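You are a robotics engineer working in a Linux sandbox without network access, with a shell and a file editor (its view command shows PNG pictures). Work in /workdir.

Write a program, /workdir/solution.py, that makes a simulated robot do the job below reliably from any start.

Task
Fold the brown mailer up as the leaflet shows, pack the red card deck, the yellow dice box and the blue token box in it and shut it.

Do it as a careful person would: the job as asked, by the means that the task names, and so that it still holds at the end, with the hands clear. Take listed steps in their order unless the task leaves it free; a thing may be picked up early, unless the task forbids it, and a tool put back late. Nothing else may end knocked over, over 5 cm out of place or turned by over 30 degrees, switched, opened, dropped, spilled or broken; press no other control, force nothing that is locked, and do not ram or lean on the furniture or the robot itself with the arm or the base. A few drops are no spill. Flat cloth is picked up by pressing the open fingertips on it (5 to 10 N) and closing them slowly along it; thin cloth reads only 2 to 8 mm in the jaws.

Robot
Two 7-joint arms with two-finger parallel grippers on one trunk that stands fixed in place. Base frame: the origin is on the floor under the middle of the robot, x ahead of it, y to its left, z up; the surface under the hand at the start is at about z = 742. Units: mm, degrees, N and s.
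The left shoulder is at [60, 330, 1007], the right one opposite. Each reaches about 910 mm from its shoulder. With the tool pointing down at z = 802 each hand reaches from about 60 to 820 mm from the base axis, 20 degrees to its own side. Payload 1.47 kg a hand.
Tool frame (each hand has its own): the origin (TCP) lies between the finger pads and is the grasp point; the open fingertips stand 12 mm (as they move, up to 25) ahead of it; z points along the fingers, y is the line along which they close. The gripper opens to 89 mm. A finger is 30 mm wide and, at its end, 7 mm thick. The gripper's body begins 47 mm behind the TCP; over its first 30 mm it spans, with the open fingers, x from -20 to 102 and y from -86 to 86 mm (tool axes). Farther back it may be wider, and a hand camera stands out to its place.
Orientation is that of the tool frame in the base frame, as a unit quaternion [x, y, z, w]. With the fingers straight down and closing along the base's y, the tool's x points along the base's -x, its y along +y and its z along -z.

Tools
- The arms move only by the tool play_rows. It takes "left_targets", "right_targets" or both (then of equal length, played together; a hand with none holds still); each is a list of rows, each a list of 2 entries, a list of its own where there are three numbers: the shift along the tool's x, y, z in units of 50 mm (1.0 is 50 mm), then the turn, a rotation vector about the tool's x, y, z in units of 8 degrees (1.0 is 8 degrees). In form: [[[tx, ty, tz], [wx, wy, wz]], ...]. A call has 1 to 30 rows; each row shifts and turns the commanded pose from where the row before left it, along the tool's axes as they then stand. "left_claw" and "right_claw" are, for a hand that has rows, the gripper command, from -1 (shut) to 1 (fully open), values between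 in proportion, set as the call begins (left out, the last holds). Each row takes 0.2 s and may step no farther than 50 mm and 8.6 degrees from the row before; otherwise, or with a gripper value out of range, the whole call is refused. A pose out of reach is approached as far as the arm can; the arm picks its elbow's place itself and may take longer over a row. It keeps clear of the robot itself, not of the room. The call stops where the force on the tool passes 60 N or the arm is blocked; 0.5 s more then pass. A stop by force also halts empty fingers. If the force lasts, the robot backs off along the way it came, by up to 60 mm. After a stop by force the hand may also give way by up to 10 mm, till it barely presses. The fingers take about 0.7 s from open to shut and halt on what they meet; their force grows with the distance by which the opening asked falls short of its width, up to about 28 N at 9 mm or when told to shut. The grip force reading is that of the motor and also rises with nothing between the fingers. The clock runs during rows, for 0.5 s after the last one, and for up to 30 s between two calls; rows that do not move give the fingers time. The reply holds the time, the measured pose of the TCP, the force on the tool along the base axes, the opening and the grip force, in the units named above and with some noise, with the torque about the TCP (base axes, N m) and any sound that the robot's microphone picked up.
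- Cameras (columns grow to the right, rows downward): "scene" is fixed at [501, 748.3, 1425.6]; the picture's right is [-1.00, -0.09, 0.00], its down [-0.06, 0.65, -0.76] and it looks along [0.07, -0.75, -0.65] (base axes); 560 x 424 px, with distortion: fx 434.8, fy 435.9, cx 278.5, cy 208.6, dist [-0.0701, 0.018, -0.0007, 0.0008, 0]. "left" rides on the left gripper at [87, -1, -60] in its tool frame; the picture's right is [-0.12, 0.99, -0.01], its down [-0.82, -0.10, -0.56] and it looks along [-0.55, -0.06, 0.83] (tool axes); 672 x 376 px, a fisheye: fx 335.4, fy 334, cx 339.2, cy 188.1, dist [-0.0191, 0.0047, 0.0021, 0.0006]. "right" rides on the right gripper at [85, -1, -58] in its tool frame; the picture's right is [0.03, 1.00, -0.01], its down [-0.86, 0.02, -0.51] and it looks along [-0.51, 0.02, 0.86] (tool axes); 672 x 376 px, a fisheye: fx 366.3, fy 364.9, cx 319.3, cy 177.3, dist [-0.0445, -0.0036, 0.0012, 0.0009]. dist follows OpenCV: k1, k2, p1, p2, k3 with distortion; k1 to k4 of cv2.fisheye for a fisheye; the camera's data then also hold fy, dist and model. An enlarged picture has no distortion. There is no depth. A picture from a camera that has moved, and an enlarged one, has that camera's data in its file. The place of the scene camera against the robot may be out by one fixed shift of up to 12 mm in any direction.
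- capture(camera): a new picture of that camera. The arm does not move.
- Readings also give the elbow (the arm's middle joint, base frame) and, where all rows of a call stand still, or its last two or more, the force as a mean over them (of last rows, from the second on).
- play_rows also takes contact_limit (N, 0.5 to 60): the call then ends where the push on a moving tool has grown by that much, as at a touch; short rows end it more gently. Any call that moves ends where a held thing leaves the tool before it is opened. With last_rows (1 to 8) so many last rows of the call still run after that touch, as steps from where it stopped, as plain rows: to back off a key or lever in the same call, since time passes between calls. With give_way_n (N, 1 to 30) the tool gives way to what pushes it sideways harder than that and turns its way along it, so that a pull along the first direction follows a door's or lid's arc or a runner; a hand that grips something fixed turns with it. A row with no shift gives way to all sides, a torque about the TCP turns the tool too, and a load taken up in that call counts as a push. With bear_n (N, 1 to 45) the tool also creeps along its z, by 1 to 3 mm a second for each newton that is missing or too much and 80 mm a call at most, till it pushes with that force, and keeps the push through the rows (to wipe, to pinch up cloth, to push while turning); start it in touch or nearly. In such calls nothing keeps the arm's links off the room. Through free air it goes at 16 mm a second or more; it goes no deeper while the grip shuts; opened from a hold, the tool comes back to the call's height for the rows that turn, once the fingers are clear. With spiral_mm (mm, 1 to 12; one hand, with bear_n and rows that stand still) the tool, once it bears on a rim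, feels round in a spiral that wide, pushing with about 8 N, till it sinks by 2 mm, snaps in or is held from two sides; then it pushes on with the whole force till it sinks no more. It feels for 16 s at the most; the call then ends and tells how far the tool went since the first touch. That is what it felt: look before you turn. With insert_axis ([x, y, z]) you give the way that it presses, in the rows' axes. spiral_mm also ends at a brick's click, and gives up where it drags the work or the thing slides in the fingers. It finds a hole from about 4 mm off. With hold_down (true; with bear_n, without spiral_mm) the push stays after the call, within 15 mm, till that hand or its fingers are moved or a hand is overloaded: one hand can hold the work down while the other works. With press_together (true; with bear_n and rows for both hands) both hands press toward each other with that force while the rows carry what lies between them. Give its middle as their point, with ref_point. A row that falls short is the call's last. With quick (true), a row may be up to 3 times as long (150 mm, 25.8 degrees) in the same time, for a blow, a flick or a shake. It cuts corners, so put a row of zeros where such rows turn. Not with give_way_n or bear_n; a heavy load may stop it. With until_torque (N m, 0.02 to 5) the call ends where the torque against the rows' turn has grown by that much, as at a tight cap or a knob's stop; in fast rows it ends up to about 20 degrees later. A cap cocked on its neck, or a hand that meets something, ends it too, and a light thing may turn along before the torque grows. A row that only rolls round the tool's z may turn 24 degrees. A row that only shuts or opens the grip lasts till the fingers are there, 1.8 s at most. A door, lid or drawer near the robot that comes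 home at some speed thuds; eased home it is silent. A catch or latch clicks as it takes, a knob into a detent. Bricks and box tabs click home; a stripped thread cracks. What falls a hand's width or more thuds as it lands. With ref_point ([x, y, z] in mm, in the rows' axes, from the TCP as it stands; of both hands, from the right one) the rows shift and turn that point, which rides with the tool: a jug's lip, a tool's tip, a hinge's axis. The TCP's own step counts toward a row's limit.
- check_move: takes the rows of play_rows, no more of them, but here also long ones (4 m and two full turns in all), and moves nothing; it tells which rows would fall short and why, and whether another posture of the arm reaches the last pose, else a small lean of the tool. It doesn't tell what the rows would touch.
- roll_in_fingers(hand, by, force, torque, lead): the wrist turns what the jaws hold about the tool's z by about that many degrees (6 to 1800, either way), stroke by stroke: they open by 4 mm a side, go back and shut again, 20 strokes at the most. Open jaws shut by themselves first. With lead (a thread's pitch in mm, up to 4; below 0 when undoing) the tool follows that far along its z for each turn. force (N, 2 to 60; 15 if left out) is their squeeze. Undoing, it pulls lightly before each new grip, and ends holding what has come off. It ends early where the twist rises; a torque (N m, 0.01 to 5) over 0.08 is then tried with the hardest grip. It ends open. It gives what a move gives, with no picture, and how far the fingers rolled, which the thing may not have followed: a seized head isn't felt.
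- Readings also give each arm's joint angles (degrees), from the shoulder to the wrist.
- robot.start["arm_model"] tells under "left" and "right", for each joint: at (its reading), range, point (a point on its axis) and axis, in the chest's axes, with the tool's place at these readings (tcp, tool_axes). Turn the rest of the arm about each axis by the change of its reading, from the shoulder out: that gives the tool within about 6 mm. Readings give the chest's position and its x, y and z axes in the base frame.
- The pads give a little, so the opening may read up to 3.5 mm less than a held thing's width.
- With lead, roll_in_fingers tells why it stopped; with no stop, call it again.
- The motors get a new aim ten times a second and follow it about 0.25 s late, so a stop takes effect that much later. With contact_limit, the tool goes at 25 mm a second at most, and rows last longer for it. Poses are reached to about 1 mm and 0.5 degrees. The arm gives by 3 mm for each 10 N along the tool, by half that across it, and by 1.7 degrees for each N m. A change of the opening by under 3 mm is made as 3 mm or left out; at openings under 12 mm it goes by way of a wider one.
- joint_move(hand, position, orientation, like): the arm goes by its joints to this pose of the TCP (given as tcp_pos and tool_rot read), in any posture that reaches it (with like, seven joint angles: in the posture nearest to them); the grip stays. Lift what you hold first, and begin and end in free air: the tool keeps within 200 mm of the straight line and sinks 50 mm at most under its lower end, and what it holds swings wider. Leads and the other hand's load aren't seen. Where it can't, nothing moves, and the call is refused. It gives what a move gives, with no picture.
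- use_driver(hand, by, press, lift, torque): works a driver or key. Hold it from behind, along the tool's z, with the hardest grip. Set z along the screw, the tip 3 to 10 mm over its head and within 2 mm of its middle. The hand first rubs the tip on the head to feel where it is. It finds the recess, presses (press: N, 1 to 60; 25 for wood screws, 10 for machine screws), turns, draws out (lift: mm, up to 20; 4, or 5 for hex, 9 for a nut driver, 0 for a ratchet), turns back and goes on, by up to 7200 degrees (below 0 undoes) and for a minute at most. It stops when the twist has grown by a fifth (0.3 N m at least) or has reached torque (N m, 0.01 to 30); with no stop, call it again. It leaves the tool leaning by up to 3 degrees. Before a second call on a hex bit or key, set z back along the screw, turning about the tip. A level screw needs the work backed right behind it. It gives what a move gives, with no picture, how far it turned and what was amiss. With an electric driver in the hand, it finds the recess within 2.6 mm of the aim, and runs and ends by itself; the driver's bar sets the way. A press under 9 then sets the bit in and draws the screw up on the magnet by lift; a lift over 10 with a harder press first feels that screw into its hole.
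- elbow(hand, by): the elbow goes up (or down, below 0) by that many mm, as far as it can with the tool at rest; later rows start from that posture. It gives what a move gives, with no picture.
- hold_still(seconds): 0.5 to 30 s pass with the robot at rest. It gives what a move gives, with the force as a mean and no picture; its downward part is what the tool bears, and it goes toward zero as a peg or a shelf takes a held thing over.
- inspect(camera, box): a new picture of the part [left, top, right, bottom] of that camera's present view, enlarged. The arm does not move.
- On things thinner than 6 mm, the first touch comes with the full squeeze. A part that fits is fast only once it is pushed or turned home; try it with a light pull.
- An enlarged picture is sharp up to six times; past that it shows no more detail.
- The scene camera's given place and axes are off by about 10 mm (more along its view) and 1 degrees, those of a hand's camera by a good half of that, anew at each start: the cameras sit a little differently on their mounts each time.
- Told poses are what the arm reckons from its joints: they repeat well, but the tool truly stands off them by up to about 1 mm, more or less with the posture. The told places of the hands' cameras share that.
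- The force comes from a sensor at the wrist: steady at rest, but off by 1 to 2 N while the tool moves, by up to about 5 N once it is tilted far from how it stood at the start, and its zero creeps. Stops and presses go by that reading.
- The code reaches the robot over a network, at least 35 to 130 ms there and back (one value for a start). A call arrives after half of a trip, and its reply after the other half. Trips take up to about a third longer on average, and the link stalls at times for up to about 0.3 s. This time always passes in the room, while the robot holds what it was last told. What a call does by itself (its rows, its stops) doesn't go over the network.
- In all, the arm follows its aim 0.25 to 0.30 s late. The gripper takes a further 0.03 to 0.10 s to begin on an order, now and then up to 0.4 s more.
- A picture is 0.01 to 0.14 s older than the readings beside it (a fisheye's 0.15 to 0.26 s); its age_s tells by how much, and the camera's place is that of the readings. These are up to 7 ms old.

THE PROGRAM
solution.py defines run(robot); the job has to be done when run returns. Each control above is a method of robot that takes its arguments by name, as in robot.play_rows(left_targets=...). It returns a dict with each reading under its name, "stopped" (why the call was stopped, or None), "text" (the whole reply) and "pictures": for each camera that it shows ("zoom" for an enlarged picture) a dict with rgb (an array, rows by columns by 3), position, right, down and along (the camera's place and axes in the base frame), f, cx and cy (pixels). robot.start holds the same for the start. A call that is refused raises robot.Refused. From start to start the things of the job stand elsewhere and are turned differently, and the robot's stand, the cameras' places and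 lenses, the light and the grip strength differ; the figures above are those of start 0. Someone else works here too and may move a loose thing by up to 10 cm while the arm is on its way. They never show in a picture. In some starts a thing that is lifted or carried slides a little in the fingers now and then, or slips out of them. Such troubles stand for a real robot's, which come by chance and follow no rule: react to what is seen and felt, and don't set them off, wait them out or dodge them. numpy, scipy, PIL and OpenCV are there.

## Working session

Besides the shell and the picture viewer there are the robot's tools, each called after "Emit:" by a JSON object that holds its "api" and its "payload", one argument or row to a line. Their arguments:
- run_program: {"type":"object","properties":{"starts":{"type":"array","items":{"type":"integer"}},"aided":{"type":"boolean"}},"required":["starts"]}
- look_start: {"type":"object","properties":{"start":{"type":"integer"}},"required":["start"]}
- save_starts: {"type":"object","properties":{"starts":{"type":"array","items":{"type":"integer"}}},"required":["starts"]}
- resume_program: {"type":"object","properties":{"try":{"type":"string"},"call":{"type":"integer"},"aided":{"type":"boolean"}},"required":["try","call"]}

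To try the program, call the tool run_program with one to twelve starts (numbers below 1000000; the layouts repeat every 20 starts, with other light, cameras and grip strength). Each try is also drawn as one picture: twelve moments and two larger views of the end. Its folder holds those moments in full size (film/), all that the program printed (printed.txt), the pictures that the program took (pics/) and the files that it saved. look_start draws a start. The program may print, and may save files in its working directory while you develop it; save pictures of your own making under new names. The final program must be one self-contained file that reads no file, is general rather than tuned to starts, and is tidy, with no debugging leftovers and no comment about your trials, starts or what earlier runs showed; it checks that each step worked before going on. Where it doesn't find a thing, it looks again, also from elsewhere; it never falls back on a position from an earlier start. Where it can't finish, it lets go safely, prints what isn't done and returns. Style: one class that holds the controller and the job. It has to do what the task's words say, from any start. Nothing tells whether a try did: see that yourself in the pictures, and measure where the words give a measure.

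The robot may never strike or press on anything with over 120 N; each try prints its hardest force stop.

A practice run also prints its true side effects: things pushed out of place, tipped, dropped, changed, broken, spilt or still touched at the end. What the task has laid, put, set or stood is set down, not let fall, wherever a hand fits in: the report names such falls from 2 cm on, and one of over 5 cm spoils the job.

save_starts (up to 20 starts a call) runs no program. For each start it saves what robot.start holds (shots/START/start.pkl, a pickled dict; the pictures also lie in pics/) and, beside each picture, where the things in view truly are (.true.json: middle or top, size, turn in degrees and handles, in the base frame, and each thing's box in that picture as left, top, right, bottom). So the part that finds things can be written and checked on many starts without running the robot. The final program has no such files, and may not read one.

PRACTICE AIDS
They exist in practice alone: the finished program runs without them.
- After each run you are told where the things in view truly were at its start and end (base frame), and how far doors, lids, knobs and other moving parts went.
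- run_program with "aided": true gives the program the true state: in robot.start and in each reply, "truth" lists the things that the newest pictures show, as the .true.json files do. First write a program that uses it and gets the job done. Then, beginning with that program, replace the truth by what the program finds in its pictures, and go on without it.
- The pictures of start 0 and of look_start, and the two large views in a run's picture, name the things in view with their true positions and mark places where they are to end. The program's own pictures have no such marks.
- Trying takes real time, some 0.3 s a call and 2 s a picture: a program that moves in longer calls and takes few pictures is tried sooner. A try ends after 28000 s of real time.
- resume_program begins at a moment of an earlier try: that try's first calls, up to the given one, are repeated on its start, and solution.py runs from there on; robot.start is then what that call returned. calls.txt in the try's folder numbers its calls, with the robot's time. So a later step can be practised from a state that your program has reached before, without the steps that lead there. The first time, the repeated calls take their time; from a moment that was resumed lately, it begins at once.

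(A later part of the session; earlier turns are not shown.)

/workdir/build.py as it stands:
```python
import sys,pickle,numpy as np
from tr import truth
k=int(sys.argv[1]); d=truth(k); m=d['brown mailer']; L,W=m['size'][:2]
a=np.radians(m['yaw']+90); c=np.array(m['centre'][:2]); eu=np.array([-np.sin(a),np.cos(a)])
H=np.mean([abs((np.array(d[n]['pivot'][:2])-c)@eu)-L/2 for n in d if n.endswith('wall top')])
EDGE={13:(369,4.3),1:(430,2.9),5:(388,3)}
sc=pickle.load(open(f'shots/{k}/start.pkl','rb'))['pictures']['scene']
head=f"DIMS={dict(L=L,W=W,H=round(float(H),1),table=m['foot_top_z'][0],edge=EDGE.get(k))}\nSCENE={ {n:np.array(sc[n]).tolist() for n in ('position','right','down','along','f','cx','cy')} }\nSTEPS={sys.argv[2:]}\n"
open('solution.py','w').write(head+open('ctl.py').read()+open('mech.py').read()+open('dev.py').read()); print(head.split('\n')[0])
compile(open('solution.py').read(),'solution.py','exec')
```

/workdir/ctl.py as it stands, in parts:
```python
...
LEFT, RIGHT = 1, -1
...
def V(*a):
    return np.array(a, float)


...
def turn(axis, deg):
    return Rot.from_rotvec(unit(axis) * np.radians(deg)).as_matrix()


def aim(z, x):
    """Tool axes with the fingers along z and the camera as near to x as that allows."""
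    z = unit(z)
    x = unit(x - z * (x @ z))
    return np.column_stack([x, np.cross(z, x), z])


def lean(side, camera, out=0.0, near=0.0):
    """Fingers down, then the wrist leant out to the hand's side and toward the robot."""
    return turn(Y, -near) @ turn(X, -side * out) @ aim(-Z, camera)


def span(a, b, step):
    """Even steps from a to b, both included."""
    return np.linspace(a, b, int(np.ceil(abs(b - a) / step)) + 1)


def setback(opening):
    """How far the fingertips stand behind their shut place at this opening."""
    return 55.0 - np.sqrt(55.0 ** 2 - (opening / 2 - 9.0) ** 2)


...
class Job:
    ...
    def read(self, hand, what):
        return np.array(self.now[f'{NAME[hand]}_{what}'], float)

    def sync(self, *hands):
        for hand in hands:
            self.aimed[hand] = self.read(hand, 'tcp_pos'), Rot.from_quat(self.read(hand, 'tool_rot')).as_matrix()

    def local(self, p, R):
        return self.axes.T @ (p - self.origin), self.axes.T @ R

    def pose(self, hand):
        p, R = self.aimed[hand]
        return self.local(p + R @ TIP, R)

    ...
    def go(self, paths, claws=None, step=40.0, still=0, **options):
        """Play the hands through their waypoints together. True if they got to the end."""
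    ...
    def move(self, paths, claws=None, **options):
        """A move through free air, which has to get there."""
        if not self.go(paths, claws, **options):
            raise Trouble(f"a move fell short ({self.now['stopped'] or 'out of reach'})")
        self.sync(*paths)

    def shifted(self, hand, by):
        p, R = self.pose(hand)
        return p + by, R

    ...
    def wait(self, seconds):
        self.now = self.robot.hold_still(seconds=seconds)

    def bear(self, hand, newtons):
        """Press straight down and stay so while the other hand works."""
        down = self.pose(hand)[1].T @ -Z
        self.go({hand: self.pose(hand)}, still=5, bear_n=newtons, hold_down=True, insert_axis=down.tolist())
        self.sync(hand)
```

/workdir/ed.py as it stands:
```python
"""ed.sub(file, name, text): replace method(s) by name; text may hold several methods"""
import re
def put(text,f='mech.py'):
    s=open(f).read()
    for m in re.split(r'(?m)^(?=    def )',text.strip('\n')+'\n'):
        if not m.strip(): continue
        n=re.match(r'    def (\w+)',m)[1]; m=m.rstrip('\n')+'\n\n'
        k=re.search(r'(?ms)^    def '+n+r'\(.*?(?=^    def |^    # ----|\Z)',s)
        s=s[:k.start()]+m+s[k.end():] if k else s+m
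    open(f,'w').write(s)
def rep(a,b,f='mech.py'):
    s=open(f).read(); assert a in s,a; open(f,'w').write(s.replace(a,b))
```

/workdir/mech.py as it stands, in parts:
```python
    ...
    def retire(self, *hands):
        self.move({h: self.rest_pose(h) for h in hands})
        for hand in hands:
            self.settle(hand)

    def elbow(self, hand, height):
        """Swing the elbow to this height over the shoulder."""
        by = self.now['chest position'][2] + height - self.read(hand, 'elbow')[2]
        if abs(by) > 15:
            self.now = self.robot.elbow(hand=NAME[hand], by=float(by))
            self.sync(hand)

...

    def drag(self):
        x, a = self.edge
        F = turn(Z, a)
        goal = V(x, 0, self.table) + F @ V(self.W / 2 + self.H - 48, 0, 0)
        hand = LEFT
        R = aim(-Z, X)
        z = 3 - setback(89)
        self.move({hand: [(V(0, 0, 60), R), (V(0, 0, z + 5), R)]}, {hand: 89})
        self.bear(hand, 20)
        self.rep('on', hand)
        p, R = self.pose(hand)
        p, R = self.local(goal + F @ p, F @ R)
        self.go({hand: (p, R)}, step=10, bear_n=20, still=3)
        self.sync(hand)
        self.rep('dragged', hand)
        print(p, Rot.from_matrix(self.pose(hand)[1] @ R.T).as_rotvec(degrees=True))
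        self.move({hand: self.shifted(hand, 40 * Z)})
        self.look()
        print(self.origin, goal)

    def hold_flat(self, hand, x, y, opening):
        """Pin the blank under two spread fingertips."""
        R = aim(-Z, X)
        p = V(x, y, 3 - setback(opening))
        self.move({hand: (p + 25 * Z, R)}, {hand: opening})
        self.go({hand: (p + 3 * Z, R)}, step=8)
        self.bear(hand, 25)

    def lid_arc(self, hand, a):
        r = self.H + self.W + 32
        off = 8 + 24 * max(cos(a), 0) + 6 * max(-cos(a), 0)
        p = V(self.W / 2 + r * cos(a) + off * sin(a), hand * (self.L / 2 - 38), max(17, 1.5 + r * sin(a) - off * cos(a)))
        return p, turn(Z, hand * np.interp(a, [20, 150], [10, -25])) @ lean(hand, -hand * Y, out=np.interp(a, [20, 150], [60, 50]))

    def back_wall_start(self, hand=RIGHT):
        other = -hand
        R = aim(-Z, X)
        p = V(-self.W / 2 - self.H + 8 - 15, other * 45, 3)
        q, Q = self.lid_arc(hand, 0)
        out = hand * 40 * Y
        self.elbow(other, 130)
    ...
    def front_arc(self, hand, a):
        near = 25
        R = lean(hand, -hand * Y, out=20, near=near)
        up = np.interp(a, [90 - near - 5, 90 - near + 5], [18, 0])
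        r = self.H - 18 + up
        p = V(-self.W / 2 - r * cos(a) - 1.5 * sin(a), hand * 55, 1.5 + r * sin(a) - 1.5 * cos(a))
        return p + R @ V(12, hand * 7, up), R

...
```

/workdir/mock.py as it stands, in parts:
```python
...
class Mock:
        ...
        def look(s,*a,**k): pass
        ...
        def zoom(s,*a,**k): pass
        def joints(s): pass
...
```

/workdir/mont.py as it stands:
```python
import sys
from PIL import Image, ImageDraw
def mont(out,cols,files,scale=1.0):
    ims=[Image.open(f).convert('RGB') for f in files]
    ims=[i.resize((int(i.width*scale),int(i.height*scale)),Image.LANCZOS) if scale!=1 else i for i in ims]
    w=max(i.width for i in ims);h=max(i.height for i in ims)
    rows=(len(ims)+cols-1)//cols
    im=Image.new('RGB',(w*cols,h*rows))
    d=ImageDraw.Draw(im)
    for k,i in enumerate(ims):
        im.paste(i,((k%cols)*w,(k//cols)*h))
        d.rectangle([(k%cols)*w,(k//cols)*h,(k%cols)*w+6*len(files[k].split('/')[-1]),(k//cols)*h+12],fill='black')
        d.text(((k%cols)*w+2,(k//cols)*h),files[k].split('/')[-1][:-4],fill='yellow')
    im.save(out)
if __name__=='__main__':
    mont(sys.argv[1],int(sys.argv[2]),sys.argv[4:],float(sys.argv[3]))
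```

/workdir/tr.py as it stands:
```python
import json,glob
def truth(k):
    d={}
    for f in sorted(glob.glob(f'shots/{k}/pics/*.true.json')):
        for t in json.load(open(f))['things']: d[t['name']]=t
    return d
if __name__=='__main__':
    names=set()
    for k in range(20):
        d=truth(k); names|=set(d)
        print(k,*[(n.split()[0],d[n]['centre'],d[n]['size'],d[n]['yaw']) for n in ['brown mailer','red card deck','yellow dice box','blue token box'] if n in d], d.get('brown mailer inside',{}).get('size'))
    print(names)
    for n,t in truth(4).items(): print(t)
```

Emit:
{"api": "run_program", "payload": {
  "starts": [13],
  "aided": true
}}

```text
start 13: the program ran to its end; ended at 148 s after 62 calls; force stops 0; side effects: order front is still touched; picture: runs/020_start13/film.png
truly, at the start (base frame, mm): brown mailer middle [457.0, 5.0, 735.0], turned -78.0 degrees; red card deck middle [532.0, -316.0, 742.0], turned 134.0 degrees; brown mailer inside top [461.0, 6.0, 737.0], turned -78.0 degrees; yellow dice box middle [571.0, 452.0, 742.0], turned 62.0 degrees; blue token box middle [725.0, -213.0, 742.0], turned 17.0 degrees; brown mailer left inner wall middle [412.0, 214.0, 735.0], turned to 0.0 degrees (shut 90.0, open 0.0); brown mailer left wall top middle [420.0, 179.0, 735.0], turned to 0.0 degrees (shut 90.0, open 0.0); brown mailer left outer wall middle [427.0, 143.0, 735.0], turned to -0.0 degrees (shut 90.0, open 0.0); brown mailer left back ear middle [517.0, 151.0, 735.0], turned to 0.0 degrees (shut 90.0, open 0.0); brown mailer left front ear middle [342.0, 113.0, 735.0], turned to -0.0 degrees (shut 90.0, open 0.0); brown mailer right front ear middle [397.0, -141.0, 735.0], turned to -0.0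 degrees (shut 90.0, open 0.0); brown mailer right inner wall middle [502.0, -205.0, 735.0], turned to 0.0 degrees (shut 90.0, open 0.0); brown mailer right wall top middle [494.0, -170.0, 735.0], turned to 0.0 degrees (shut 90.0, open 0.0); brown mailer left lid wing middle [608.0, 161.0, 735.0], turned to 0.0 degrees (shut 90.0, open 0.0); brown mailer right outer wall middle [487.0, -134.0, 735.0], turned to -0.0 degrees (shut 90.0, open 0.0); brown mailer back wall middle [546.0, 24.0, 735.0], turned to -0.0 degrees (shut 90.0, open 0.0)
truly, at the end (base frame, mm): brown mailer middle [500.0, 0.0, 736.0], turned -90.0 degrees; red card deck middle [534.0, -325.0, 742.0], turned 134.0 degrees; brown mailer inside top [504.0, 0.0, 737.0], turned -90.0 degrees; yellow dice box middle [571.0, 452.0, 742.0], turned 62.0 degrees; blue token box middle [725.0, -213.0, 742.0], turned 17.0 degrees; brown mailer left front ear middle [441.0, 130.0, 768.0], turned to -0.9 degrees (shut 90.0, open 0.0); brown mailer front wall middle [442.0, 0.0, 769.0], turned to 89.4 degrees (shut 90.0, open 0.0); brown mailer left outer wall middle [499.0, 142.0, 736.0], turned to 0.2 degrees (shut 90.0, open 0.0); brown mailer left wall top middle [499.0, 179.0, 736.0], turned to -0.0 degrees (shut 90.0, open 0.0); brown mailer left back ear middle [570.0, 131.0, 764.0], turned to 0.2 degrees (shut 90.0, open 0.0); brown mailer back wall middle [571.0, 1.0, 766.0], turned to 66.3 degrees (shut 90.0, open 0.0); brown mailer left inner wall middle [499.0, 215.0, 736.0], turned to 0.0 degrees (shut 90.0, open 0.0); brown mailer right front ear middle [469.0, -105.0, 768.0], turned to 89.9 degrees (shut 90.0, open 0.0); brown mailer left lid wing middle [607.0, 122.0, 847.0], turned to 2.1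 degrees (shut 90.0, open 0.0); brown mailer lid middle [608.0, 1.0, 847.0], turned to -0.9 degrees (shut 90.0, open 0.0); brown mailer right back ear middle [548.0, -107.0, 775.0], turned to 82.2 degrees (shut 90.0, open 0.0)
truly, parts that move: brown mailer left inner wall turns from 90 (shut) to 0 (open) degrees: 0 at the start, -0.1 to 0 on the way, 0 at the end; brown mailer left wall top turns from 90 (shut) to 0 (open) degrees: 0 at the start, -0.1 to 0 on the way, -0 at the end; brown mailer left outer wall turns from 90 (shut) to 0 (open) degrees: -0 at the start, -0.1 to 2.4 on the way, 0.2 at the end; brown mailer left back ear turns from 90 (shut) to 0 (open) degrees: 0 at the start, 0 to 0.4 on the way, 0.2 at the end; brown mailer left front ear turns from 90 (shut) to 0 (open) degrees: -0 at the start, -5.8 to 0.4 on the way, -0.9 at the end; brown mailer right front ear turns from 90 (shut) to 0 (open) degrees: -0 at the start, -5.8 to 154.1 on the way, 89.9 at the end; brown mailer right inner wall turns from 90 (shut) to 0 (open) degrees: 0 at the start, 0 to 0.2 on the way, 0.1 at the end; brown mailer right wall top turns from 90 (shut) to 0 (open) degrees: 0 at the start, -0.2 to 0 on the way, -0.1 at the end

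[26 55s] 40 r:[-121.3  -38.7   19.3] f[-14.3  -6.1  -0.2] o0 BW=17 FW=23 RFE=1 M=[ 1.2 -9.4  1. ] 12.0 t0
[28 64s] far r:[-28.4 -43.1  24. ] f[-4.7  0.1  9.6] o0 BW=17 FW=138 LFE=-6 RFE=-6 M=[  9.1 -10.9   1. ] 15.0 t0
   joints [-12.2  39.   46.8 117.  -44.2  42.2  73.7] [ -58.3   80.8   79.8  143.8 -113.4   51.5  -11.2]
   # 30 ['stopped in row 3 (left hand): the held thing left the tool; the commanded pose is now the measured one']
[33 74s] free r:[ -69.8 -274.4  186.2] f[-0.4  0.4 -0.1] o0 FW=80 LFE=-1 RFE=-1 M=[  7.9 -11.7  19. ] 15.0 t18
== back_wall(150,1) after call 33
[40 92s] far l:[-131.9   41.4  115.8] f[ 1.1 -0.5  0.6] o70 FW=80 LFE=-1 LLW=2 L=7 RBE=-1 RFE=-1 RLW=-15 M=[-38.2 -18.8   1. ] 24.0 t0
   joints [-65.8  67.7  82.  153.7 -56.8  20.2 -36.5] [-42.3  48.2  61.4 116.8 -58.1  51.9  37.1]
   # 42 ['stopped in row 3 (right hand): the held thing left the tool; the commanded pose is now the measured one']
[45 100s] free l:[ 50.3 284.9 185.5] f[-0.3 -0.1 -0.1] o70 LLW=2 RFE=-1 RLW=-15 M=[-37.9 -17.8   1. ] 24.0 t0
== s.look() after call 45
== hold_front(1) after call 45
[47 104s] pinched l:[-57.   53.7  45.3] f[-0.2  0.   0.2] o3 BW=58 FW=90 LFE=-1 LLW=2 L=-1 RFE=-1 M=[1.3 0.5 1. ] 24.0 t0
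== carry_box(1,500,0,0) after call 47
== s.look() after call 48
== ear(-1,1,155) after call 48
[50 113s] 30 r:[  47.7 -135.3    9.8] f[ 2.1  0.7 -0.8] o0 l:[-58.2  53.5  45.5] f[-1.7  0.3  0.3] o3 FW=90 LFE=-1 RBE=45 RFE=-1 RLW=-15 M=[-2. -1.  2.] 0.0 t0
[51 116s] 90 r:[  15.4 -103.8   16.5] f[ 0.3 -0.1 -0.7] o0 BW=72 FW=90 LFE=-1 RBE=100 RFE=-1 RLW=-15 M=[0. 1. 1.] 1.0 t0
[53 124s] far r:[ 19.8 -71.1  20.6] f[-0.6  0.  -0.5] o0 l:[-57.7  53.7  45.6] f[0.1 0.4 0.5] o3 BW=67 FW=89 LFE=-1 L=-1 RBE=141 RFE=-1 RLW=-15 M=[0. 0. 2.] 1.0 t0
[54 126s] free r:[  22.2 -179.2   73.6] f[ 0.1  0.7 -0.8] o0 FW=89 LFE=-1 RBE=82 RFE=-1 RLW=-15 M=[0. 0. 1.] 0.0 t0
== ear(-1,-1,155) after call 54
[56 131s] 30 r:[ -53.7 -143.3   13.4] f[-1.4  1.1 -0.3] o0 l:[-57.1  54.   45.8] f[ 1.9 -0.4  0.4] o3 BW=66 FW=89 LFE=-1 RBE=82 RFE=22 M=[2. 2. 2.] 1.0 t0
[57 133s] 90 r:[ -21.2 -112.2   20.2] f[-0.1 -0.6 -0.8] o0 BW=66 FW=89 LFE=-1 RBE=82 RFE=90 M=[1. 1. 2.] 1.0 t0
[59 141s] far r:[-26.9 -79.6  25.2] f[ 0.9 -0.1 -0.1] o0 l:[-58.   54.   45.7] f[-0.8  0.2  0.6] o3 BW=66 FW=90 LFE=-1 RBE=82 RFE=154 M=[0. 0. 2.] 0.0 t0
[60 144s] free r:[ -28.3 -187.7   76.9] f[ 0.3  0.1 -0.6] o0 BW=66 FW=90 LFE=-1 RBE=82 RFE=90 M=[0. 0. 2.] 0.0 t0
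== retire(-1) after call 60
== s.zoom() after call 61
```

```bash
cd /workdir && head -20 runs/020_start13/printed.txt; ls runs/020_start13/pics; python3 mont.py v/c.png 3 0.9 runs/020_start13/pics/*zoom.png
```

```text
== ready after call 0
== drag after call 2
[4 13s] on l:[ 0.9 -1.3 -9.9] f[-2.4  3.8 15.9] o90  M=[ 0.8 -1.2  1. ] 12.0 t0
[5 14s] dragged l:[ -5.7   0.3 -11.3] f[ 4.4  0.7 18.1] o91  M=[-1.4 -1.7  1. ] 11.0 t0
[-10.7   1.7  -9.9] [-0.5 -0.3  0.6]
   # 6 ['stopped in row 1 (left hand): the held thing left the tool; the commanded pose is now the measured one']
[456.   3. 734.] [445.2   5.7 734. ]
== back_wall_start(1) after call 7
[10 23s] lever r:[-130.7  -44.7   -4.7] f[-0.3  0.2  3.5] o0 BW=-1 FW=-4 M=[-2.9  0.6 19. ] 11.0 t11
[16 34s] 60 l:[180.9  70.4 176.4] f[0.8 0.1 0.1] o0 BW=50 FW=1 L=11 TF=3 M=[-11.3  -5.9   1. ] 9.0 t0
   # 18 ['stopped in row 1 (right hand): the held thing left the tool; the commanded pose is now the measured one']
[20 43s] out l:[ 37.9 275.6 186. ] f[-0.1  0.1  0.1] o0  M=[-7.2 -5.7 21. ] 9.0 t20
== front_wall(148,-1) after call 20
[26 55s] 40 r:[-121.3  -38.7   19.3] f[-14.3  -6.1  -0.2] o0 BW=17 FW=23 RFE=1 M=[ 1.2 -9.4  1. ] 12.0 t0
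[28 64s] far r:[-28.4 -43.1  24. ] f[-4.7  0.1  9.6] o0 BW=17 FW=138 LFE=-6 RFE=-6 M=[  9.1 -10.9   1. ] 15.0 t0
   joints [-12.2  39.   46.8 117.  -44.2  42.2  73.7] [ -58.3   80.8   79.8  143.8 -113.4   51.5  -11.2]
   # 30 ['stopped in row 3 (left hand): the held thing left the tool; the commanded pose is now the measured one']
[33 74s] free r:[ -69.8 -274.4  186.2] f[-0.4  0.4 -0.1] o0 FW=80 LFE=-1 RFE=-1 M=[  7.9 -11.7  19. ] 15.0 t18
== back_wall(150,1) after call 33
[40 92s] far l:[-131.9   41.4  115.8] f[ 1.1 -0.5  0.6] o70 FW=80 LFE=-1 LLW=2 L=7 RBE=-1 RFE=-1 RLW=-15 M=[-38.2 -18.8   1. ] 24.0 t0
000_left.json
000_left.png
000_right.json
000_right.png
000_scene.json
000_scene.png
054_zoom.json
054_zoom.png
060_zoom.json
060_zoom.png
083_zoom.json
083_zoom.png
```

View /workdir/v/c.png

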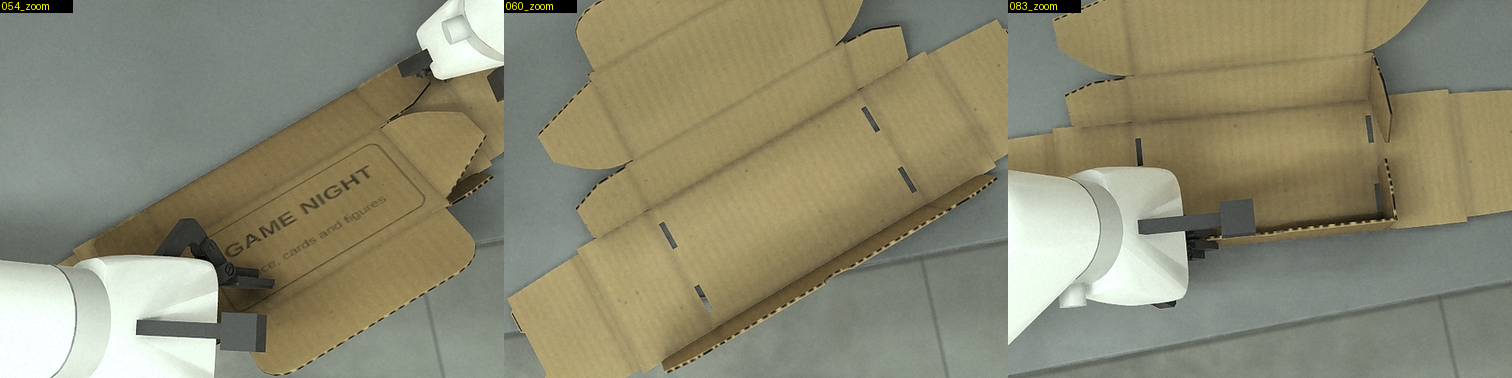

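```bash
cd /workdir
tail -3 runs/020_start13/calls.txt; python3 build.py 13 "side_wall(-1)" "s.zoom()"
```

```text
60 144.0 s play_rows
61 148.0 s play_rows
62 148.0 s inspect
DIMS={'L': 216.0, 'W': 115.0, 'H': 66.9, 'table': 734.0, 'edge': (369, 4.3)}
```

Emit:
{"api": "resume_program", "payload": {
  "try": "020_start13",
  "call": 62,
  "aided": true
}}

```text
start 13: the program ran to its end; ended at 178 s after 17 calls; force stops 0; side effects: order front is still touched; picture: runs/021_start13/film.png
truly, at the start (base frame, mm): brown mailer middle [457.0, 5.0, 735.0], turned -78.0 degrees; red card deck middle [532.0, -316.0, 742.0], turned 134.0 degrees; brown mailer inside top [461.0, 6.0, 737.0], turned -78.0 degrees; yellow dice box middle [571.0, 452.0, 742.0], turned 62.0 degrees; blue token box middle [725.0, -213.0, 742.0], turned 17.0 degrees; brown mailer left inner wall middle [412.0, 214.0, 735.0], turned to 0.0 degrees (shut 90.0, open 0.0); brown mailer left wall top middle [420.0, 179.0, 735.0], turned to 0.0 degrees (shut 90.0, open 0.0); brown mailer left outer wall middle [427.0, 143.0, 735.0], turned to -0.0 degrees (shut 90.0, open 0.0); brown mailer left back ear middle [517.0, 151.0, 735.0], turned to 0.0 degrees (shut 90.0, open 0.0); brown mailer left front ear middle [342.0, 113.0, 735.0], turned to -0.0 degrees (shut 90.0, open 0.0); brown mailer right front ear middle [397.0, -141.0, 735.0], turned to -0.0 degrees (shut 90.0, open 0.0); brown mailer right inner wall middle [502.0, -205.0, 735.0], turned to 0.0 degrees (shut 90.0, open 0.0); brown mailer right wall top middle [494.0, -170.0, 735.0], turned to 0.0 degrees (shut 90.0, open 0.0); brown mailer left lid wing middle [608.0, 161.0, 735.0], turned to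 0.0 degrees (shut 90.0, open 0.0); brown mailer right outer wall middle [487.0, -134.0, 735.0], turned to -0.0 degrees (shut 90.0, open 0.0); brown mailer back wall middle [546.0, 24.0, 735.0], turned to -0.0 degrees (shut 90.0, open 0.0)
truly, at the end (base frame, mm): brown mailer middle [499.0, 0.0, 736.0], turned -90.0 degrees; red card deck middle [542.0, -319.0, 742.0], turned 126.0 degrees; brown mailer inside top [504.0, 0.0, 737.0], turned -90.0 degrees; yellow dice box middle [571.0, 452.0, 742.0], turned 62.0 degrees; blue token box middle [725.0, -213.0, 742.0], turned 17.0 degrees; brown mailer left front ear middle [441.0, 130.0, 769.0], turned to -0.9 degrees (shut 90.0, open 0.0); brown mailer front wall middle [442.0, 0.0, 770.0], turned to 89.1 degrees (shut 90.0, open 0.0); brown mailer left outer wall middle [499.0, 141.0, 736.0], turned to 0.4 degrees (shut 90.0, open 0.0); brown mailer left wall top middle [499.0, 178.0, 736.0], turned to -0.0 degrees (shut 90.0, open 0.0); brown mailer left back ear middle [571.0, 130.0, 764.0], turned to 0.2 degrees (shut 90.0, open 0.0); brown mailer back wall middle [572.0, 0.0, 765.0], turned to 64.5 degrees (shut 90.0, open 0.0); brown mailer left inner wall middle [499.0, 214.0, 737.0], turned to 0.0 degrees (shut 90.0, open 0.0); brown mailer right front ear middle [467.0, -105.0, 769.0], turned to 89.9 degrees (shut 90.0, open 0.0); brown mailer left lid wing middle [611.0, 121.0, 845.0], turned to 2.1 degrees (shut 90.0, open 0.0); brown mailer lid middle [612.0, 0.0, 845.0], turned to -0.9 degrees (shut 90.0, open 0.0); brown mailer right inner wall middle [500.0, -126.0, 814.0], turned to 60.5 degrees (shut 90.0, open 0.0)
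truly, parts that move: brown mailer left inner wall turns from 90 (shut) to 0 (open) degrees: 0 at the start, -0.1 to 0 on the way, 0 at the end; brown mailer left wall top turns from 90 (shut) to 0 (open) degrees: 0 at the start, -0.1 to 0 on the way, -0 at the end; brown mailer left outer wall turns from 90 (shut) to 0 (open) degrees: -0 at the start, -0.1 to 2.4 on the way, 0.4 at the end; brown mailer left back ear turns from 90 (shut) to 0 (open) degrees: 0 at the start, 0 to 0.4 on the way, 0.2 at the end; brown mailer left front ear turns from 90 (shut) to 0 (open) degrees: -0 at the start, -5.8 to 0.4 on the way, -0.9 at the end; brown mailer right front ear turns from 90 (shut) to 0 (open) degrees: -0 at the start, -5.8 to 154.1 on the way, 89.9 at the end; brown mailer right inner wall turns from 90 (shut) to 0 (open) degrees: 0 at the start, 0 to 108.4 on the way, 60.5 at the end; brown mailer right wall top turns from 90 (shut) to 0 (open) degrees: 0 at the start, -0.2 to 62.4 on the way, 30.7 at the end
== side_wall(-1) after call 0
[1 153s] lifted l:[-57.7  53.4  96.8] f[-0.3  0.2 -0.2] o3 BW=65 FW=64 LFE=-1 RFE=90 M=[-6.  0. 27.] 0.0 t26
[3 155s] down r:[  -4.8 -238.2    6.5] f[-0.1  0.1 -0.5] o0 l:[-57.1  53.6  45.9] f[0.4 0.  0.3] o3 BW=65 FW=90 LFE=-1 RBE=82 RFE=90 RIW=4 ROW=8 RWT=4 M=[1. 0. 2.] 1.0 t0
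[4 159s] 85 r:[  -4.4 -127.9  123.3] f[ 0.1 -0.3 -0.6] o0 l:[-58.3  54.1  46.2] f[-0.2  0.5  0.2] o3 FW=89 LFE=-1 RBE=85 RFE=90 RIW=7 RLW=-15 ROW=81 RWT=7 M=[-1.  0.  2.] 0.0 t1
[6 162s] b40 r:[  -4.2 -111.7  106.8] f[-0.2 -1.7  0.2] o50 l:[-58.2  54.4  46.1] f[0.1 1.7 0.1] o3 FW=89 LFE=-1 RBE=92 RFE=90 RIW=14 RLW=-15 ROW=90 RWT=24 M=[0. 1. 2.] 0.0 t0
[7 164s] b90 r:[ -4.4 -91.3  72.5] f[-0.5 -0.1  2.3] o50 l:[-58.3  54.   45.9] f[ 0.4  0.1 -1.1] o3 BW=65 FW=89 LFE=-1 RBE=98 RFE=90 RIW=24 RLW=-15 ROW=90 RWT=62 M=[-1.  0.  1.] 0.0 t0
[8 166s] b120 r:[ -4.3 -93.5  49.1] f[-0.8  0.3  3.7] o50 l:[-58.2  54.   45.7] f[ 0.5  0.  -1.6] o3 BW=64 FW=89 LFE=-1 RBE=94 RFE=90 RIW=75 RLW=-15 ROW=90 RWT=48 M=[0. 0. 1.] 0.0 t0
[9 168s] b140 r:[ -4.4 -92.2  42.1] f[-2.9  2.2 11.8] o40 l:[-58.1  53.5  45.4] f[ 1.2 -2.2 -2.8] o3 BW=64 FW=90 LFE=-1 RBE=89 RFE=90 RIW=98 RLW=-15 ROW=89 RWT=40 M=[0. 0. 1.] 0.0 t0
[10 169s] b158 r:[ -4.  -94.2  42.8] f[-5.4 -1.  24.4] o33 l:[-57.8  53.9  45.1] f[ 1.4 -0.9 -3.7] o3 BW=64 FW=89 LFE=-1 RBE=89 RFE=90 RIW=106 RLW=-15 ROW=89 RWT=37 M=[0. 0. 1.] 0.0 t0
[12 170s] shut r:[ -3.9 -96.4  43.9] f[-7.2  0.9 32.6] o28 l:[-58.   53.8  45.2] f[ 1.5  0.1 -4.8] o3 BW=64 FW=89 LFE=-1 RBE=89 RFE=90 RIW=108 RLW=-15 ROW=89 RWT=35 M=[0. 0. 1.] 0.0 t0
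   # 14 ['stopped in row 2 (right hand): the held thing left the tool; the commanded pose is now the measured one']
[15 174s] free r:[  -4.4 -104.6  103.9] f[ 0.1  0.1 -0.3] o30 FW=89 LFE=-1 RBE=82 RFE=90 RIW=60 RLW=-15 ROW=50 RWT=31 M=[-1.  0.  2.] 0.0 t1
== s.zoom() after call 16
```

```bash
cd /workdir
python3 - <<'EOF'
from ed import *
import re
s=open('mech.py').read()
s=re.sub(r'(?ms)^    def back_wall_start\(.*?(?=^    def )','',s); open('mech.py','w').write(s)
put('''
    def drag(self):
        x, a = self.edge
        F = turn(Z, a)
        goal = V(x, 0, self.table) + F @ V(self.W / 2 + self.H - 50, 0, 0)
        hand = RIGHT
        R = aim(-Z, -hand * Y)
        p = V(0, hand * (self.L / 2 + self.H / 2), 3 - setback(80))
        self.move({hand: [(p + 60 * Z, R), (p + 4 * Z, R)]}, {hand: 80})
        self.bear(hand, 14)
        self.rep('on', hand)
        p, R = self.pose(hand)
        p, R = self.local(goal + F @ p, F @ R)
        self.go({hand: (p, R)}, step=10, bear_n=14, still=3)
        self.sync(hand)
        self.rep('dragged', hand)
        print(p, Rot.from_matrix(self.pose(hand)[1] @ R.T).as_rotvec(degrees=True))
        self.move({hand: self.shifted(hand, 40 * Z)})
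        self.retire(hand)
        self.look()
        print(self.origin, goal)

    def pin(self, hand, x, y, R, newtons=22):
        """Hold the card down under the shut fingertips."""
        low = 12 * abs(R[2, 0]) + 7 * abs(R[2, 1])
        p = V(x, y, 3 + low)
        self.move({hand: [(p + z * Z, R) for z in (45, 20, 10, 3)]}, {hand: 0})
        self.bear(hand, newtons)

    def back_wall(self, hand, far):
        other = -hand
        R = aim(-Z, X)
        p = V(-self.W / 2 - self.H + 8 - 15, other * 45, 3)
        q, Q = self.lid_arc(hand, 0)
        out = hand * 45 * Y
        self.elbow(other, 130)
        self.move({other: [(p + 30 * Z, R), (p + 3 * Z, R)], hand: [(q + 2 * out + 100 * Z, Q), (q + out, Q)]}, {other: 0, hand: 0})
        self.go({other: (p - 10 * Z, R)}, step=3, still=2)
        self.rep('lever', other)
        self.move({hand: (q, Q)}, step=20)
        self.move({other: [(p + z * Z, R) for z in (-6, -2, 30)]})
        self.rep('rests', hand)
        self.pin(other, -25, other * 30, R)
        self.rep('pinned', other)
        self.go({hand: [self.lid_arc(hand, a) for a in span(10, 66, 6)]}, still=10)
        self.rep('66', hand)
        self.go({hand: [self.lid_arc(hand, a) for a in span(60, 32, 8)]})
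        self.move({other: self.shifted(other, 30 * Z)})
        self.rep('loose', hand)
        self.pin(other, 15, other * (self.L / 2 + 2 * self.H - 25), lean(other, X, out=15))
        self.rep('side', other)
        self.go({hand: [self.lid_arc(hand, a) for a in span(35, far, 7)]}, still=2)
        self.wait(5)
        self.rep('far', hand); self.joints(); self.zoom()
        self.go({hand: [self.lid_arc(hand, a) for a in span(far, 65, 8)]})
        self.move({hand: self.shifted(hand, hand * 130 * Y), other: self.shifted(other, V(0, other * 20, 100))})
        self.retire(hand, other)
        self.zoom(half=50); self.rep('free', hand)

    def front_wall(self, hand, far):
        self.elbow(hand, 130)
        R = lean(-hand, hand * Y, out=25, near=5)
        self.move({-hand: (V(-15, -hand * 150, 110), R)})
        self.pin(-hand, self.W / 2 - 28, -hand * 45, R, 28)
        self.rep('pinned', -hand)
        p, R = self.front_arc(hand, 0)
        self.move({hand: [(p + V(-12, hand * 100, 100), R), (p + V(-12, 0, 40), R), (p + V(-12, 0, -6), R)]}, {hand: 0})
        self.go({hand: [(p - 6 * Z, R)] + [self.front_arc(hand, a) for a in span(0, 40, 5)]}, still=2)
        self.rep('40', hand)
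        self.go({hand: [self.front_arc(hand, a) for a in span(45, far, 8)]}, still=2)
        self.wait(5)
        self.rep('far', hand); self.joints()
        self.go({hand: [self.front_arc(hand, a) for a in span(far, 60, 10)]})
        self.move({hand: [self.shifted(hand, V(-10, 0, 60)), self.shifted(hand, V(-10, hand * 150, 100))],
                   -hand: [self.shifted(-hand, V(-25, 0, 90)), self.shifted(-hand, V(-50, -hand * 150, 120))]})
        self.retire(hand, -hand)
        self.rep('free', hand)
''')
rep("hand * 55, 1.5 + r","hand * 35, 1.5 + r")
EOF
python3 mock.py "[(420,0,0),(440,0,15),(540,0,8),(480,0,0,182,107,75)]" ready "back_wall(1,155)" "front_wall(-1,152)"
python3 build.py 13 drag "back_wall(1,155)" look "front_wall(-1,150)" look "hold_front(1)" "carry_box(1,500,30,0)" "s.look()" "ear(-1,1,155)" "ear(-1,-1,155)" "retire(-1)" "s.zoom()" "side_wall(-1)" "s.zoom()"
```

```text
back_wall(1,155)
(420, 0, 0)      41s arms  148 |L err  -0 J2  49 J4  88 J6  38 body 157 tab  32 lim  14(J2) sw 52.. 96 |R err  -0 J2  45 J4 128 J6  48 body 109 tab  45 lim  34(J4) sw 45.. 72
(440, 0, 15)     41s arms  148 |L err  -0 J2  48 J4 103 J6  24 body 134 tab  32 lim  16(J2) sw 51.. 95 |R err  -0 J2  53 J4 120 J6  57 body 144 tab  45 lim  35(J4) sw 53.. 72
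(540, 0, 8)      41s arms  148 |L err  -0 J2  48 J4  59 J6  44 body 195 tab  32 lim  14(J2) sw 52.. 96 |R err  -0 J2  56 J4 105 J6  61 body 236 tab  45 lim  46(J4) sw 56.. 72
(480, 0, 0, 182, 107, 75) 41s arms  138 |L err  -0 J2  48 J4  70 J6  44 body 191 tab  32 lim  14(J2) sw 52.. 96 |R err  -0 J2  50 J4 117 J6  52 body 168 tab  45 lim  41(J4) sw 50.. 72
front_wall(-1,152)
(420, 0, 0)      30s arms   34 |L err  -0 J2  46 J4 133 J6  37 body 177 tab  51 lim  30(J4) sw 49.. 74 |R err  -0 J2  64 J4 131 J6  57 body  25 tab   5 lim   0(J4) sw 70.. 88
(440, 0, 15)     34s arms   34 |L err  -0 J2  45 J4 133 J6  28 body 124 tab  51 lim  19(J4) sw 48.. 66 |R err  -0 J2  49 J4 131 J6  63 body  68 tab   5 lim   8(J4) sw 53..102
(540, 0, 8)      34s arms   34 |L err  -0 J2  46 J4 115 J6  38 body 238 tab  51 lim  43(J4) sw 49.. 67 |R err  -0 J2  49 J4 129 J6  59 body 144 tab   5 lim  23(J4) sw 53.. 93
(480, 0, 0, 182, 107, 75) 34s arms   26 |L err  -0 J2  46 J4 124 J6  39 body 224 tab  51 lim  40(J4) sw 49.. 72 |R err  -0 J2  49 J4 131 J6  59 body  76 tab   5 lim  10(J4) sw 53.. 88
DIMS={'L': 216.0, 'W': 115.0, 'H': 66.9, 'table': 734.0, 'edge': (369, 4.3)}
```

```bash
cd /workdir && python3 - <<'EOF'
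from ed import *
rep("(p + V(-12, hand * 100, 100), R), (p + V(-12, 0, 40), R)","(p + V(-12, 0, 70), R)")
rep("[self.shifted(hand, V(-10, 0, 60)), self.shifted(hand, V(-10, hand * 150, 100))]","self.shifted(hand, V(-20, 0, 100))")
EOF
python3 build.py 13 drag "back_wall(1,155)" look "front_wall(-1,150)" look "hold_front(1)" "carry_box(1,500,30,0)" "s.look()" "ear(-1,1,155)" "ear(-1,-1,155)" "retire(-1)" "s.zoom()" "side_wall(-1)" "s.zoom()"
```

```text
DIMS={'L': 216.0, 'W': 115.0, 'H': 66.9, 'table': 734.0, 'edge': (369, 4.3)}
```

Emit:
{"api": "resume_program", "payload": {
  "try": "020_start13",
  "call": 2,
  "aided": true
}}

```text
start 13: the program ran to its end; ended at 168 s after 71 calls; force stops 0; side effects: order front is still touched; picture: runs/022_start13/film.png
truly, at the start (base frame, mm): brown mailer middle [457.0, 5.0, 735.0], turned -78.0 degrees; red card deck middle [532.0, -316.0, 742.0], turned 134.0 degrees; brown mailer inside top [461.0, 6.0, 737.0], turned -78.0 degrees; yellow dice box middle [571.0, 452.0, 742.0], turned 62.0 degrees; blue token box middle [725.0, -213.0, 742.0], turned 17.0 degrees; brown mailer left inner wall middle [412.0, 214.0, 735.0], turned to 0.0 degrees (shut 90.0, open 0.0); brown mailer left wall top middle [420.0, 179.0, 735.0], turned to 0.0 degrees (shut 90.0, open 0.0); brown mailer left outer wall middle [427.0, 143.0, 735.0], turned to -0.0 degrees (shut 90.0, open 0.0); brown mailer left back ear middle [517.0, 151.0, 735.0], turned to 0.0 degrees (shut 90.0, open 0.0); brown mailer left front ear middle [342.0, 113.0, 735.0], turned to -0.0 degrees (shut 90.0, open 0.0); brown mailer right front ear middle [397.0, -141.0, 735.0], turned to -0.0 degrees (shut 90.0, open 0.0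); brown mailer right inner wall middle [502.0, -205.0, 735.0], turned to 0.0 degrees (shut 90.0, open 0.0); brown mailer right wall top middle [494.0, -170.0, 735.0], turned to 0.0 degrees (shut 90.0, open 0.0); brown mailer left lid wing middle [608.0, 161.0, 735.0], turned to 0.0 degrees (shut 90.0, open 0.0); brown mailer right outer wall middle [487.0, -134.0, 735.0], turned to -0.0 degrees (shut 90.0, open 0.0); brown mailer back wall middle [546.0, 24.0, 735.0], turned to -0.0 degrees (shut 90.0, open 0.0)
truly, at the end (base frame, mm): brown mailer middle [501.0, 33.0, 736.0], turned -90.0 degrees; red card deck middle [533.0, -287.0, 742.0], turned 134.0 degrees; brown mailer inside top [506.0, 33.0, 738.0], turned -90.0 degrees; yellow dice box middle [571.0, 452.0, 742.0], turned 62.0 degrees; blue token box middle [725.0, -213.0, 742.0], turned 17.0 degrees; brown mailer front wall middle [444.0, 33.0, 770.0], turned to 89.0 degrees (shut 90.0, open 0.0); brown mailer left front ear middle [443.0, 163.0, 768.0], turned to 0.0 degrees (shut 90.0, open 0.0); brown mailer left outer wall middle [501.0, 175.0, 736.0], turned to 0.4 degrees (shut 90.0, open 0.0); brown mailer left wall top middle [501.0, 211.0, 736.0], turned to 0.3 degrees (shut 90.0, open 0.0); brown mailer back wall middle [571.0, 33.0, 767.0], turned to 68.9 degrees (shut 90.0, open 0.0); brown mailer left back ear middle [571.0, 164.0, 765.0], turned to -1.1 degrees (shut 90.0, open 0.0); brown mailer left lid wing middle [597.0, 155.0, 851.0], turned to 0.3 degrees (shut 90.0, open 0.0); brown mailer right front ear middle [470.0, -72.0, 769.0], turned to 90.0 degrees (shut 90.0, open 0.0); brown mailer lid middle [598.0, 34.0, 852.0], turned to 6.5 degrees (shut 90.0, open 0.0); brown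 mailer left inner wall middle [501.0, 247.0, 736.0], turned to 0.2 degrees (shut 90.0, open 0.0); brown mailer right inner wall middle [503.0, -91.0, 816.0], turned to 60.9 degrees (shut 90.0, open 0.0)
truly, parts that move: brown mailer left inner wall turns from 90 (shut) to 0 (open) degrees: 0 at the start, 0 to 0.2 on the way, 0.2 at the end; brown mailer left wall top turns from 90 (shut) to 0 (open) degrees: 0 at the start, 0 to 0.3 on the way, 0.3 at the end; brown mailer left outer wall turns from 90 (shut) to 0 (open) degrees: -0 at the start, -0 to 0.4 on the way, 0.4 at the end; brown mailer left back ear turns from 90 (shut) to 0 (open) degrees: 0 at the start, -1.2 to 0 on the way, -1.1 at the end; brown mailer left front ear turns from 90 (shut) to 0 (open) degrees: -0 at the start, -0 to -0 on the way, 0 at the end; brown mailer right front ear turns from 90 (shut) to 0 (open) degrees: -0 at the start, -0 to 155.1 on the way, 90 at the end; brown mailer right inner wall turns from 90 (shut) to 0 (open) degrees: 0 at the start, 0 to 109.3 on the way, 60.9 at the end; brown mailer right wall top turns from 90 (shut) to 0 (open) degrees: 0 at the start, -0.2 to 62.4 on the way, 30.4 at the end
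0. 1. 1.] 1.0 t0
[46 115s] free r:[  23.  -179.5   74.1] f[-0.4  1.  -0.3] o0 BW=71 FW=90 RBE=84 RFE=1 M=[0. 0. 1.] 0.0 t0
== ear(-1,-1,155) after call 46
[48 119s] 30 r:[ -53.9 -144.3   13.2] f[-1.1  0.8 -0.5] o0 l:[-57.2  51.4  45.8] f[1.2 0.2 3.2] o3 BW=71 FW=89 LBE=-1 RBE=84 RFE=24 M=[2. 1. 1.] 1.0 t0
[49 122s] 90 r:[ -21.6 -112.9   19.4] f[ 0.  -0.6 -0.1] o0 BW=71 FW=89 RBE=84 RFE=89 M=[1. 1. 1.] 1.0 t0
[51 130s] far r:[-27.2 -79.9  23.9] f[ 0.7 -0.2 -0.3] o0 l:[-58.1  50.9  45.9] f[-0.6  0.7  3.3] o3 BW=71 FW=90 RBE=84 RFE=154 M=[-1.  0.  1.] 0.0 t0
[52 132s] free r:[ -28.1 -187.9   75.9] f[0.2 0.1 0.1] o0 BW=71 FW=90 RBE=84 RFE=90 M=[0. 0. 1.] 0.0 t0
== retire(-1) after call 52
== s.zoom() after call 53
== side_wall(-1) after call 54
[55 141s] lifted l:[-58.2  50.8  96. ] f[-0.3 -0.1  0. ] o3 BW=71 FW=65 LBE=-1 RFE=90 ROW=1 M=[-6.  1. 27.] 0.0 t25
[57 144s] down r:[  -4.9 -239.5    6.9] f[1.5 0.3 5.8] o0 l:[-57.2  52.2  47.8] f[-0.1 -0.5  1.1] o3 BW=70 FW=90 LBE=-1 RBE=84 RFE=90 RIW=4 ROW=8 RWT=4 M=[0. 2. 2.] 0.0 t1
[58 147s] 85 r:[  -8.7 -122.8  122. ] f[ 0.2 -0.2 -0.2] o0 l:[-57.3  52.   47.3] f[-0.2  0.3  1.6] o3 BW=70 FW=90 RBE=87 RFE=90 RIW=6 ROW=84 RWT=7 M=[0. 2. 2.] 0.0 t1
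[60 151s] b40 r:[  -9.2 -106.   105.3] f[-0.2 -1.6  0.6] o50 l:[-57.3  52.3  47.4] f[-0.6  2.   1.3] o3 BW=70 FW=90 RBE=92 RFE=90 RIW=14 ROW=90 RWT=28 M=[0. 2. 2.] 0.0 t1
[61 153s] b90 r:[ -9.9 -86.5  70.1] f[ 1.6 -0.6  2. ] o50 l:[-57.5  52.2  47.4] f[-0.7  1.4  1.2] o3 BW=70 FW=90 L=7 RBE=100 RFE=90 RIW=27 ROW=90 RWT=62 M=[0. 2. 2.] 0.0 t1
[62 154s] b120 r:[-10.  -86.9  47.9] f[1.6 0.4 3.2] o50 l:[-57.4  52.1  47.3] f[-0.7  1.   1.2] o3 BW=70 FW=90 L=7 RBE=95 RFE=90 RIW=73 ROW=90 RWT=48 M=[0. 2. 2.] 0.0 t1
[63 156s] b140 r:[ -9.6 -88.6  42.5] f[-2.3 -4.7 15.5] o40 l:[-57.7  52.3  47.2] f[ 0.3  2.1 -0.3] o3 BW=70 FW=90 RBE=93 RFE=94 RIW=97 ROW=90 RWT=38 M=[0. 2. 2.] 0.0 t1
[64 157s] b158 r:[ -9.6 -91.   43.1] f[-6.5 -8.9 29.1] o32 l:[-57.4  52.9  46.6] f[ 0.7  3.2 -2.4] o3 BW=70 FW=89 RBE=93 RFE=99 RIW=105 ROW=91 RWT=34 M=[1. 2. 2.] 0.0 t0
[66 159s] shut r:[ -9.2 -93.1  43. ] f[-4.2 -2.7 34.4] o31 l:[-57.5  52.4  47.1] f[ 0.4  2.7 -0.8] o3 BW=70 FW=89 RBE=89 RFE=90 RIW=109 ROW=89 RWT=32 M=[1. 2. 2.] 1.0 t0
   # 68 ['stopped in row 2 (right hand): the held thing left the tool; the commanded pose is now the measured one']
[69 164s] free r:[  -5.1 -104.3  104.1] f[-0.1  0.5 -0.5] o30 BW=69 FW=89 RBE=84 RFE=90 RIW=61 ROW=51 RWT=30 M=[1. 1. 2.] 0.0 t0
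== s.zoom() after call 70
```

```bash
cd /workdir && head -c 3000 runs/022_start13/printed.txt
```

```text
== drag after call 0
[2 12s] on r:[   0.6 -140.7   -8. ] f[-2.2 -2.2 11.7] o82  M=[0. 0. 1.] 12.0 t0
[3 14s] dragged r:[ -27.2 -134.8   -8.6] f[ 3.9 -0.1 12.8] o82  M=[-6.2  4.4  1. ] 4.0 t0
[ -31.6 -136.    -8. ] [-0.1 -1.7  0.1]
   # 4 ['stopped in row 1 (right hand): the held thing left the tool; the commanded pose is now the measured one']
[450.   8. 734.] [443.2   5.6 734. ]
== back_wall(1,155) after call 6
[9 24s] lever r:[-131.6  -45.4   -6.4] f[-0.   0.9  2.1] o0 FW=-3 M=[-2.   0.1 15. ] 4.0 t9
[11 27s] rests l:[271.7  70.2  16.6] f[ 0.1 -0.   0.2] o0 FW=-1 M=[-7.5 -7.5  9. ] 2.0 t6
[13 30s] pinned r:[-25.1 -29.2   1.5] f[-2.7 -5.1 17.2] o0 BW=6 L=5 M=[-7.5 -7.5  1. ] 1.0 t0
[14 35s] 66 l:[159.5  69.8 189.5] f[ 0.9  2.8 -0.6] o0 BW=57 L=11 TF=3 M=[-5.5 -7.6  1. ] 0.0 t0
[16 38s] loose l:[253.3  69.5  90.7] f[-0.3 -0.2  0.1] o0 BW=28 L=2 TF=2 M=[-6.6 -8.6  1. ] 0.0 t0
[18 42s] side r:[  16.3 -216.2    1.8] f[-4.5 -2.3 16. ] o0 BW=28 L=2 TF=2 M=[-7.6 -8.5  1. ] 0.0 t0
[20 52s] far l:[-133.6   68.4  104.5] f[-0.6  5.   2.2] o0 L=21 RBE=-6 RFE=1 ROW=1 TF=2 M=[-21.9 -12.5   4. ] 5.0 t1
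   joints [-80.4  86.1  84.1 152.7 -53.6  48.3 -56. ] [-67.3  62.2  75.2 131.8 -65.4  49.3  46.6]
[25 59s] free l:[  9.4 272.2 185.5] f[-0.1 -0.2  0.3] o0 LBE=-1 RBE=-1 RFE=1 M=[-23.  -13.4   1. ] 5.0 t0
== look after call 25
== front_wall(-1,150) after call 25
[29 66s] pinned l:[31.1 44.   8.3] f[-3.1  5.8 21. ] o0 BW=74 LBE=-1 L=9 RBE=-1 TF=2 M=[ 0.9 -1.1  1. ] 4.0 t0
[31 72s] 40 r:[-112.4  -17.8   27.1] f[-4.6 -1.  -3.6] o0 BW=74 FW=41 LBE=-1 L=8 RFE=1 M=[ 3.9 -1.3  1. ] 5.0 t0
[33 81s] far r:[-29.6 -21.   36.7] f[-12.9  -2.4  17.5] o0 BW=72 FW=117 LBE=-1 L=8 RFE=1 M=[12.9 -2.1  1. ] 11.0 t0
   joints [-46.   58.5  67.9 132.8 -80.5  28.2  -7.4] [ -55.1   72.9   82.5  149.2 -116.2   52.1    6.6]
[37 89s] free r:[ -11.8 -272.8  186. ] f[-0.  -0.4  0.2] o0 LBE=-1 RBE=-1 RFE=1 M=[ 7.8 -2.7  1. ] 12.0 t0
== look after call 37
== hold_front(1) after call 37
[39 93s] pinched l:[-55.7  51.8  47.1] f[ 0.4 -0.4  5.3] o3 BW=71 FW=90 LBE=-1 L=8 RFE=1 TF=1 M=[ 2.  -0.4  1. ] 12.0 t0
== carry_box(1,500,30,0) after call 39
== s.look() after call 40
== ear(-1,1,155) after call 40
[42 102s] 30 r:[  48.8 -134.7   10.9] f[ 1.6  0.6 -0.5] o0 l:[-58.8  51.9  46.1] f[-1.3  1.1  5.7] o3 BW=82 FW=90 LBE=-1 RBE=42 RFE=1 M=[-2.  0.  1.] -1.0 t0
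[43 104s] 90 r:[  16.3 -103.4   17.4] f[ 0.1 -0.3 -0.6] o0 BW=79 FW=90 LBE=-1 RBE=99 RFE=1 M=[1. 2. 1.] 1.0 t0
[45 112s] far r:[ 21.3 -70.1  22.1] f[-0.5 -0.1 -0.3] o0 l:[-57.8  51.4  45.8] f[0.2 0.8 3.5] o3 BW=71 FW=90 L=7 RBE=144 RFE=1 M=[0. 1. 1.] 1.0 t0
[46 115s] free r:[  23.  -179.5   74.1] f[-0.4  1.  -0.3] o0 BW=71 FW=90 RBE=84 RFE=1 M=[0. 0. 1.] 0.0 t0
== ear(-1,-1,155) after call 46
[48 119s] 30 r:[ -53.9 -144.3   13.2] f[-1.1  0.8 -0.5] o0 l:[-57.2  51.4  45.8] f[1.2 0.2 3.2] o3 BW=71 FW=89 LBE=-1 RBE=84 RFE=24 M=[2. 1. 1.] 1.0 t0
[49 122s] 90 r:[ -21.6 -112.9   19.4] f[ 0.  -0.6 -0.1] o0 BW=71 FW=89 RBE=84 RFE=89 M=[1. 1. 1.] 1.0 t0
```

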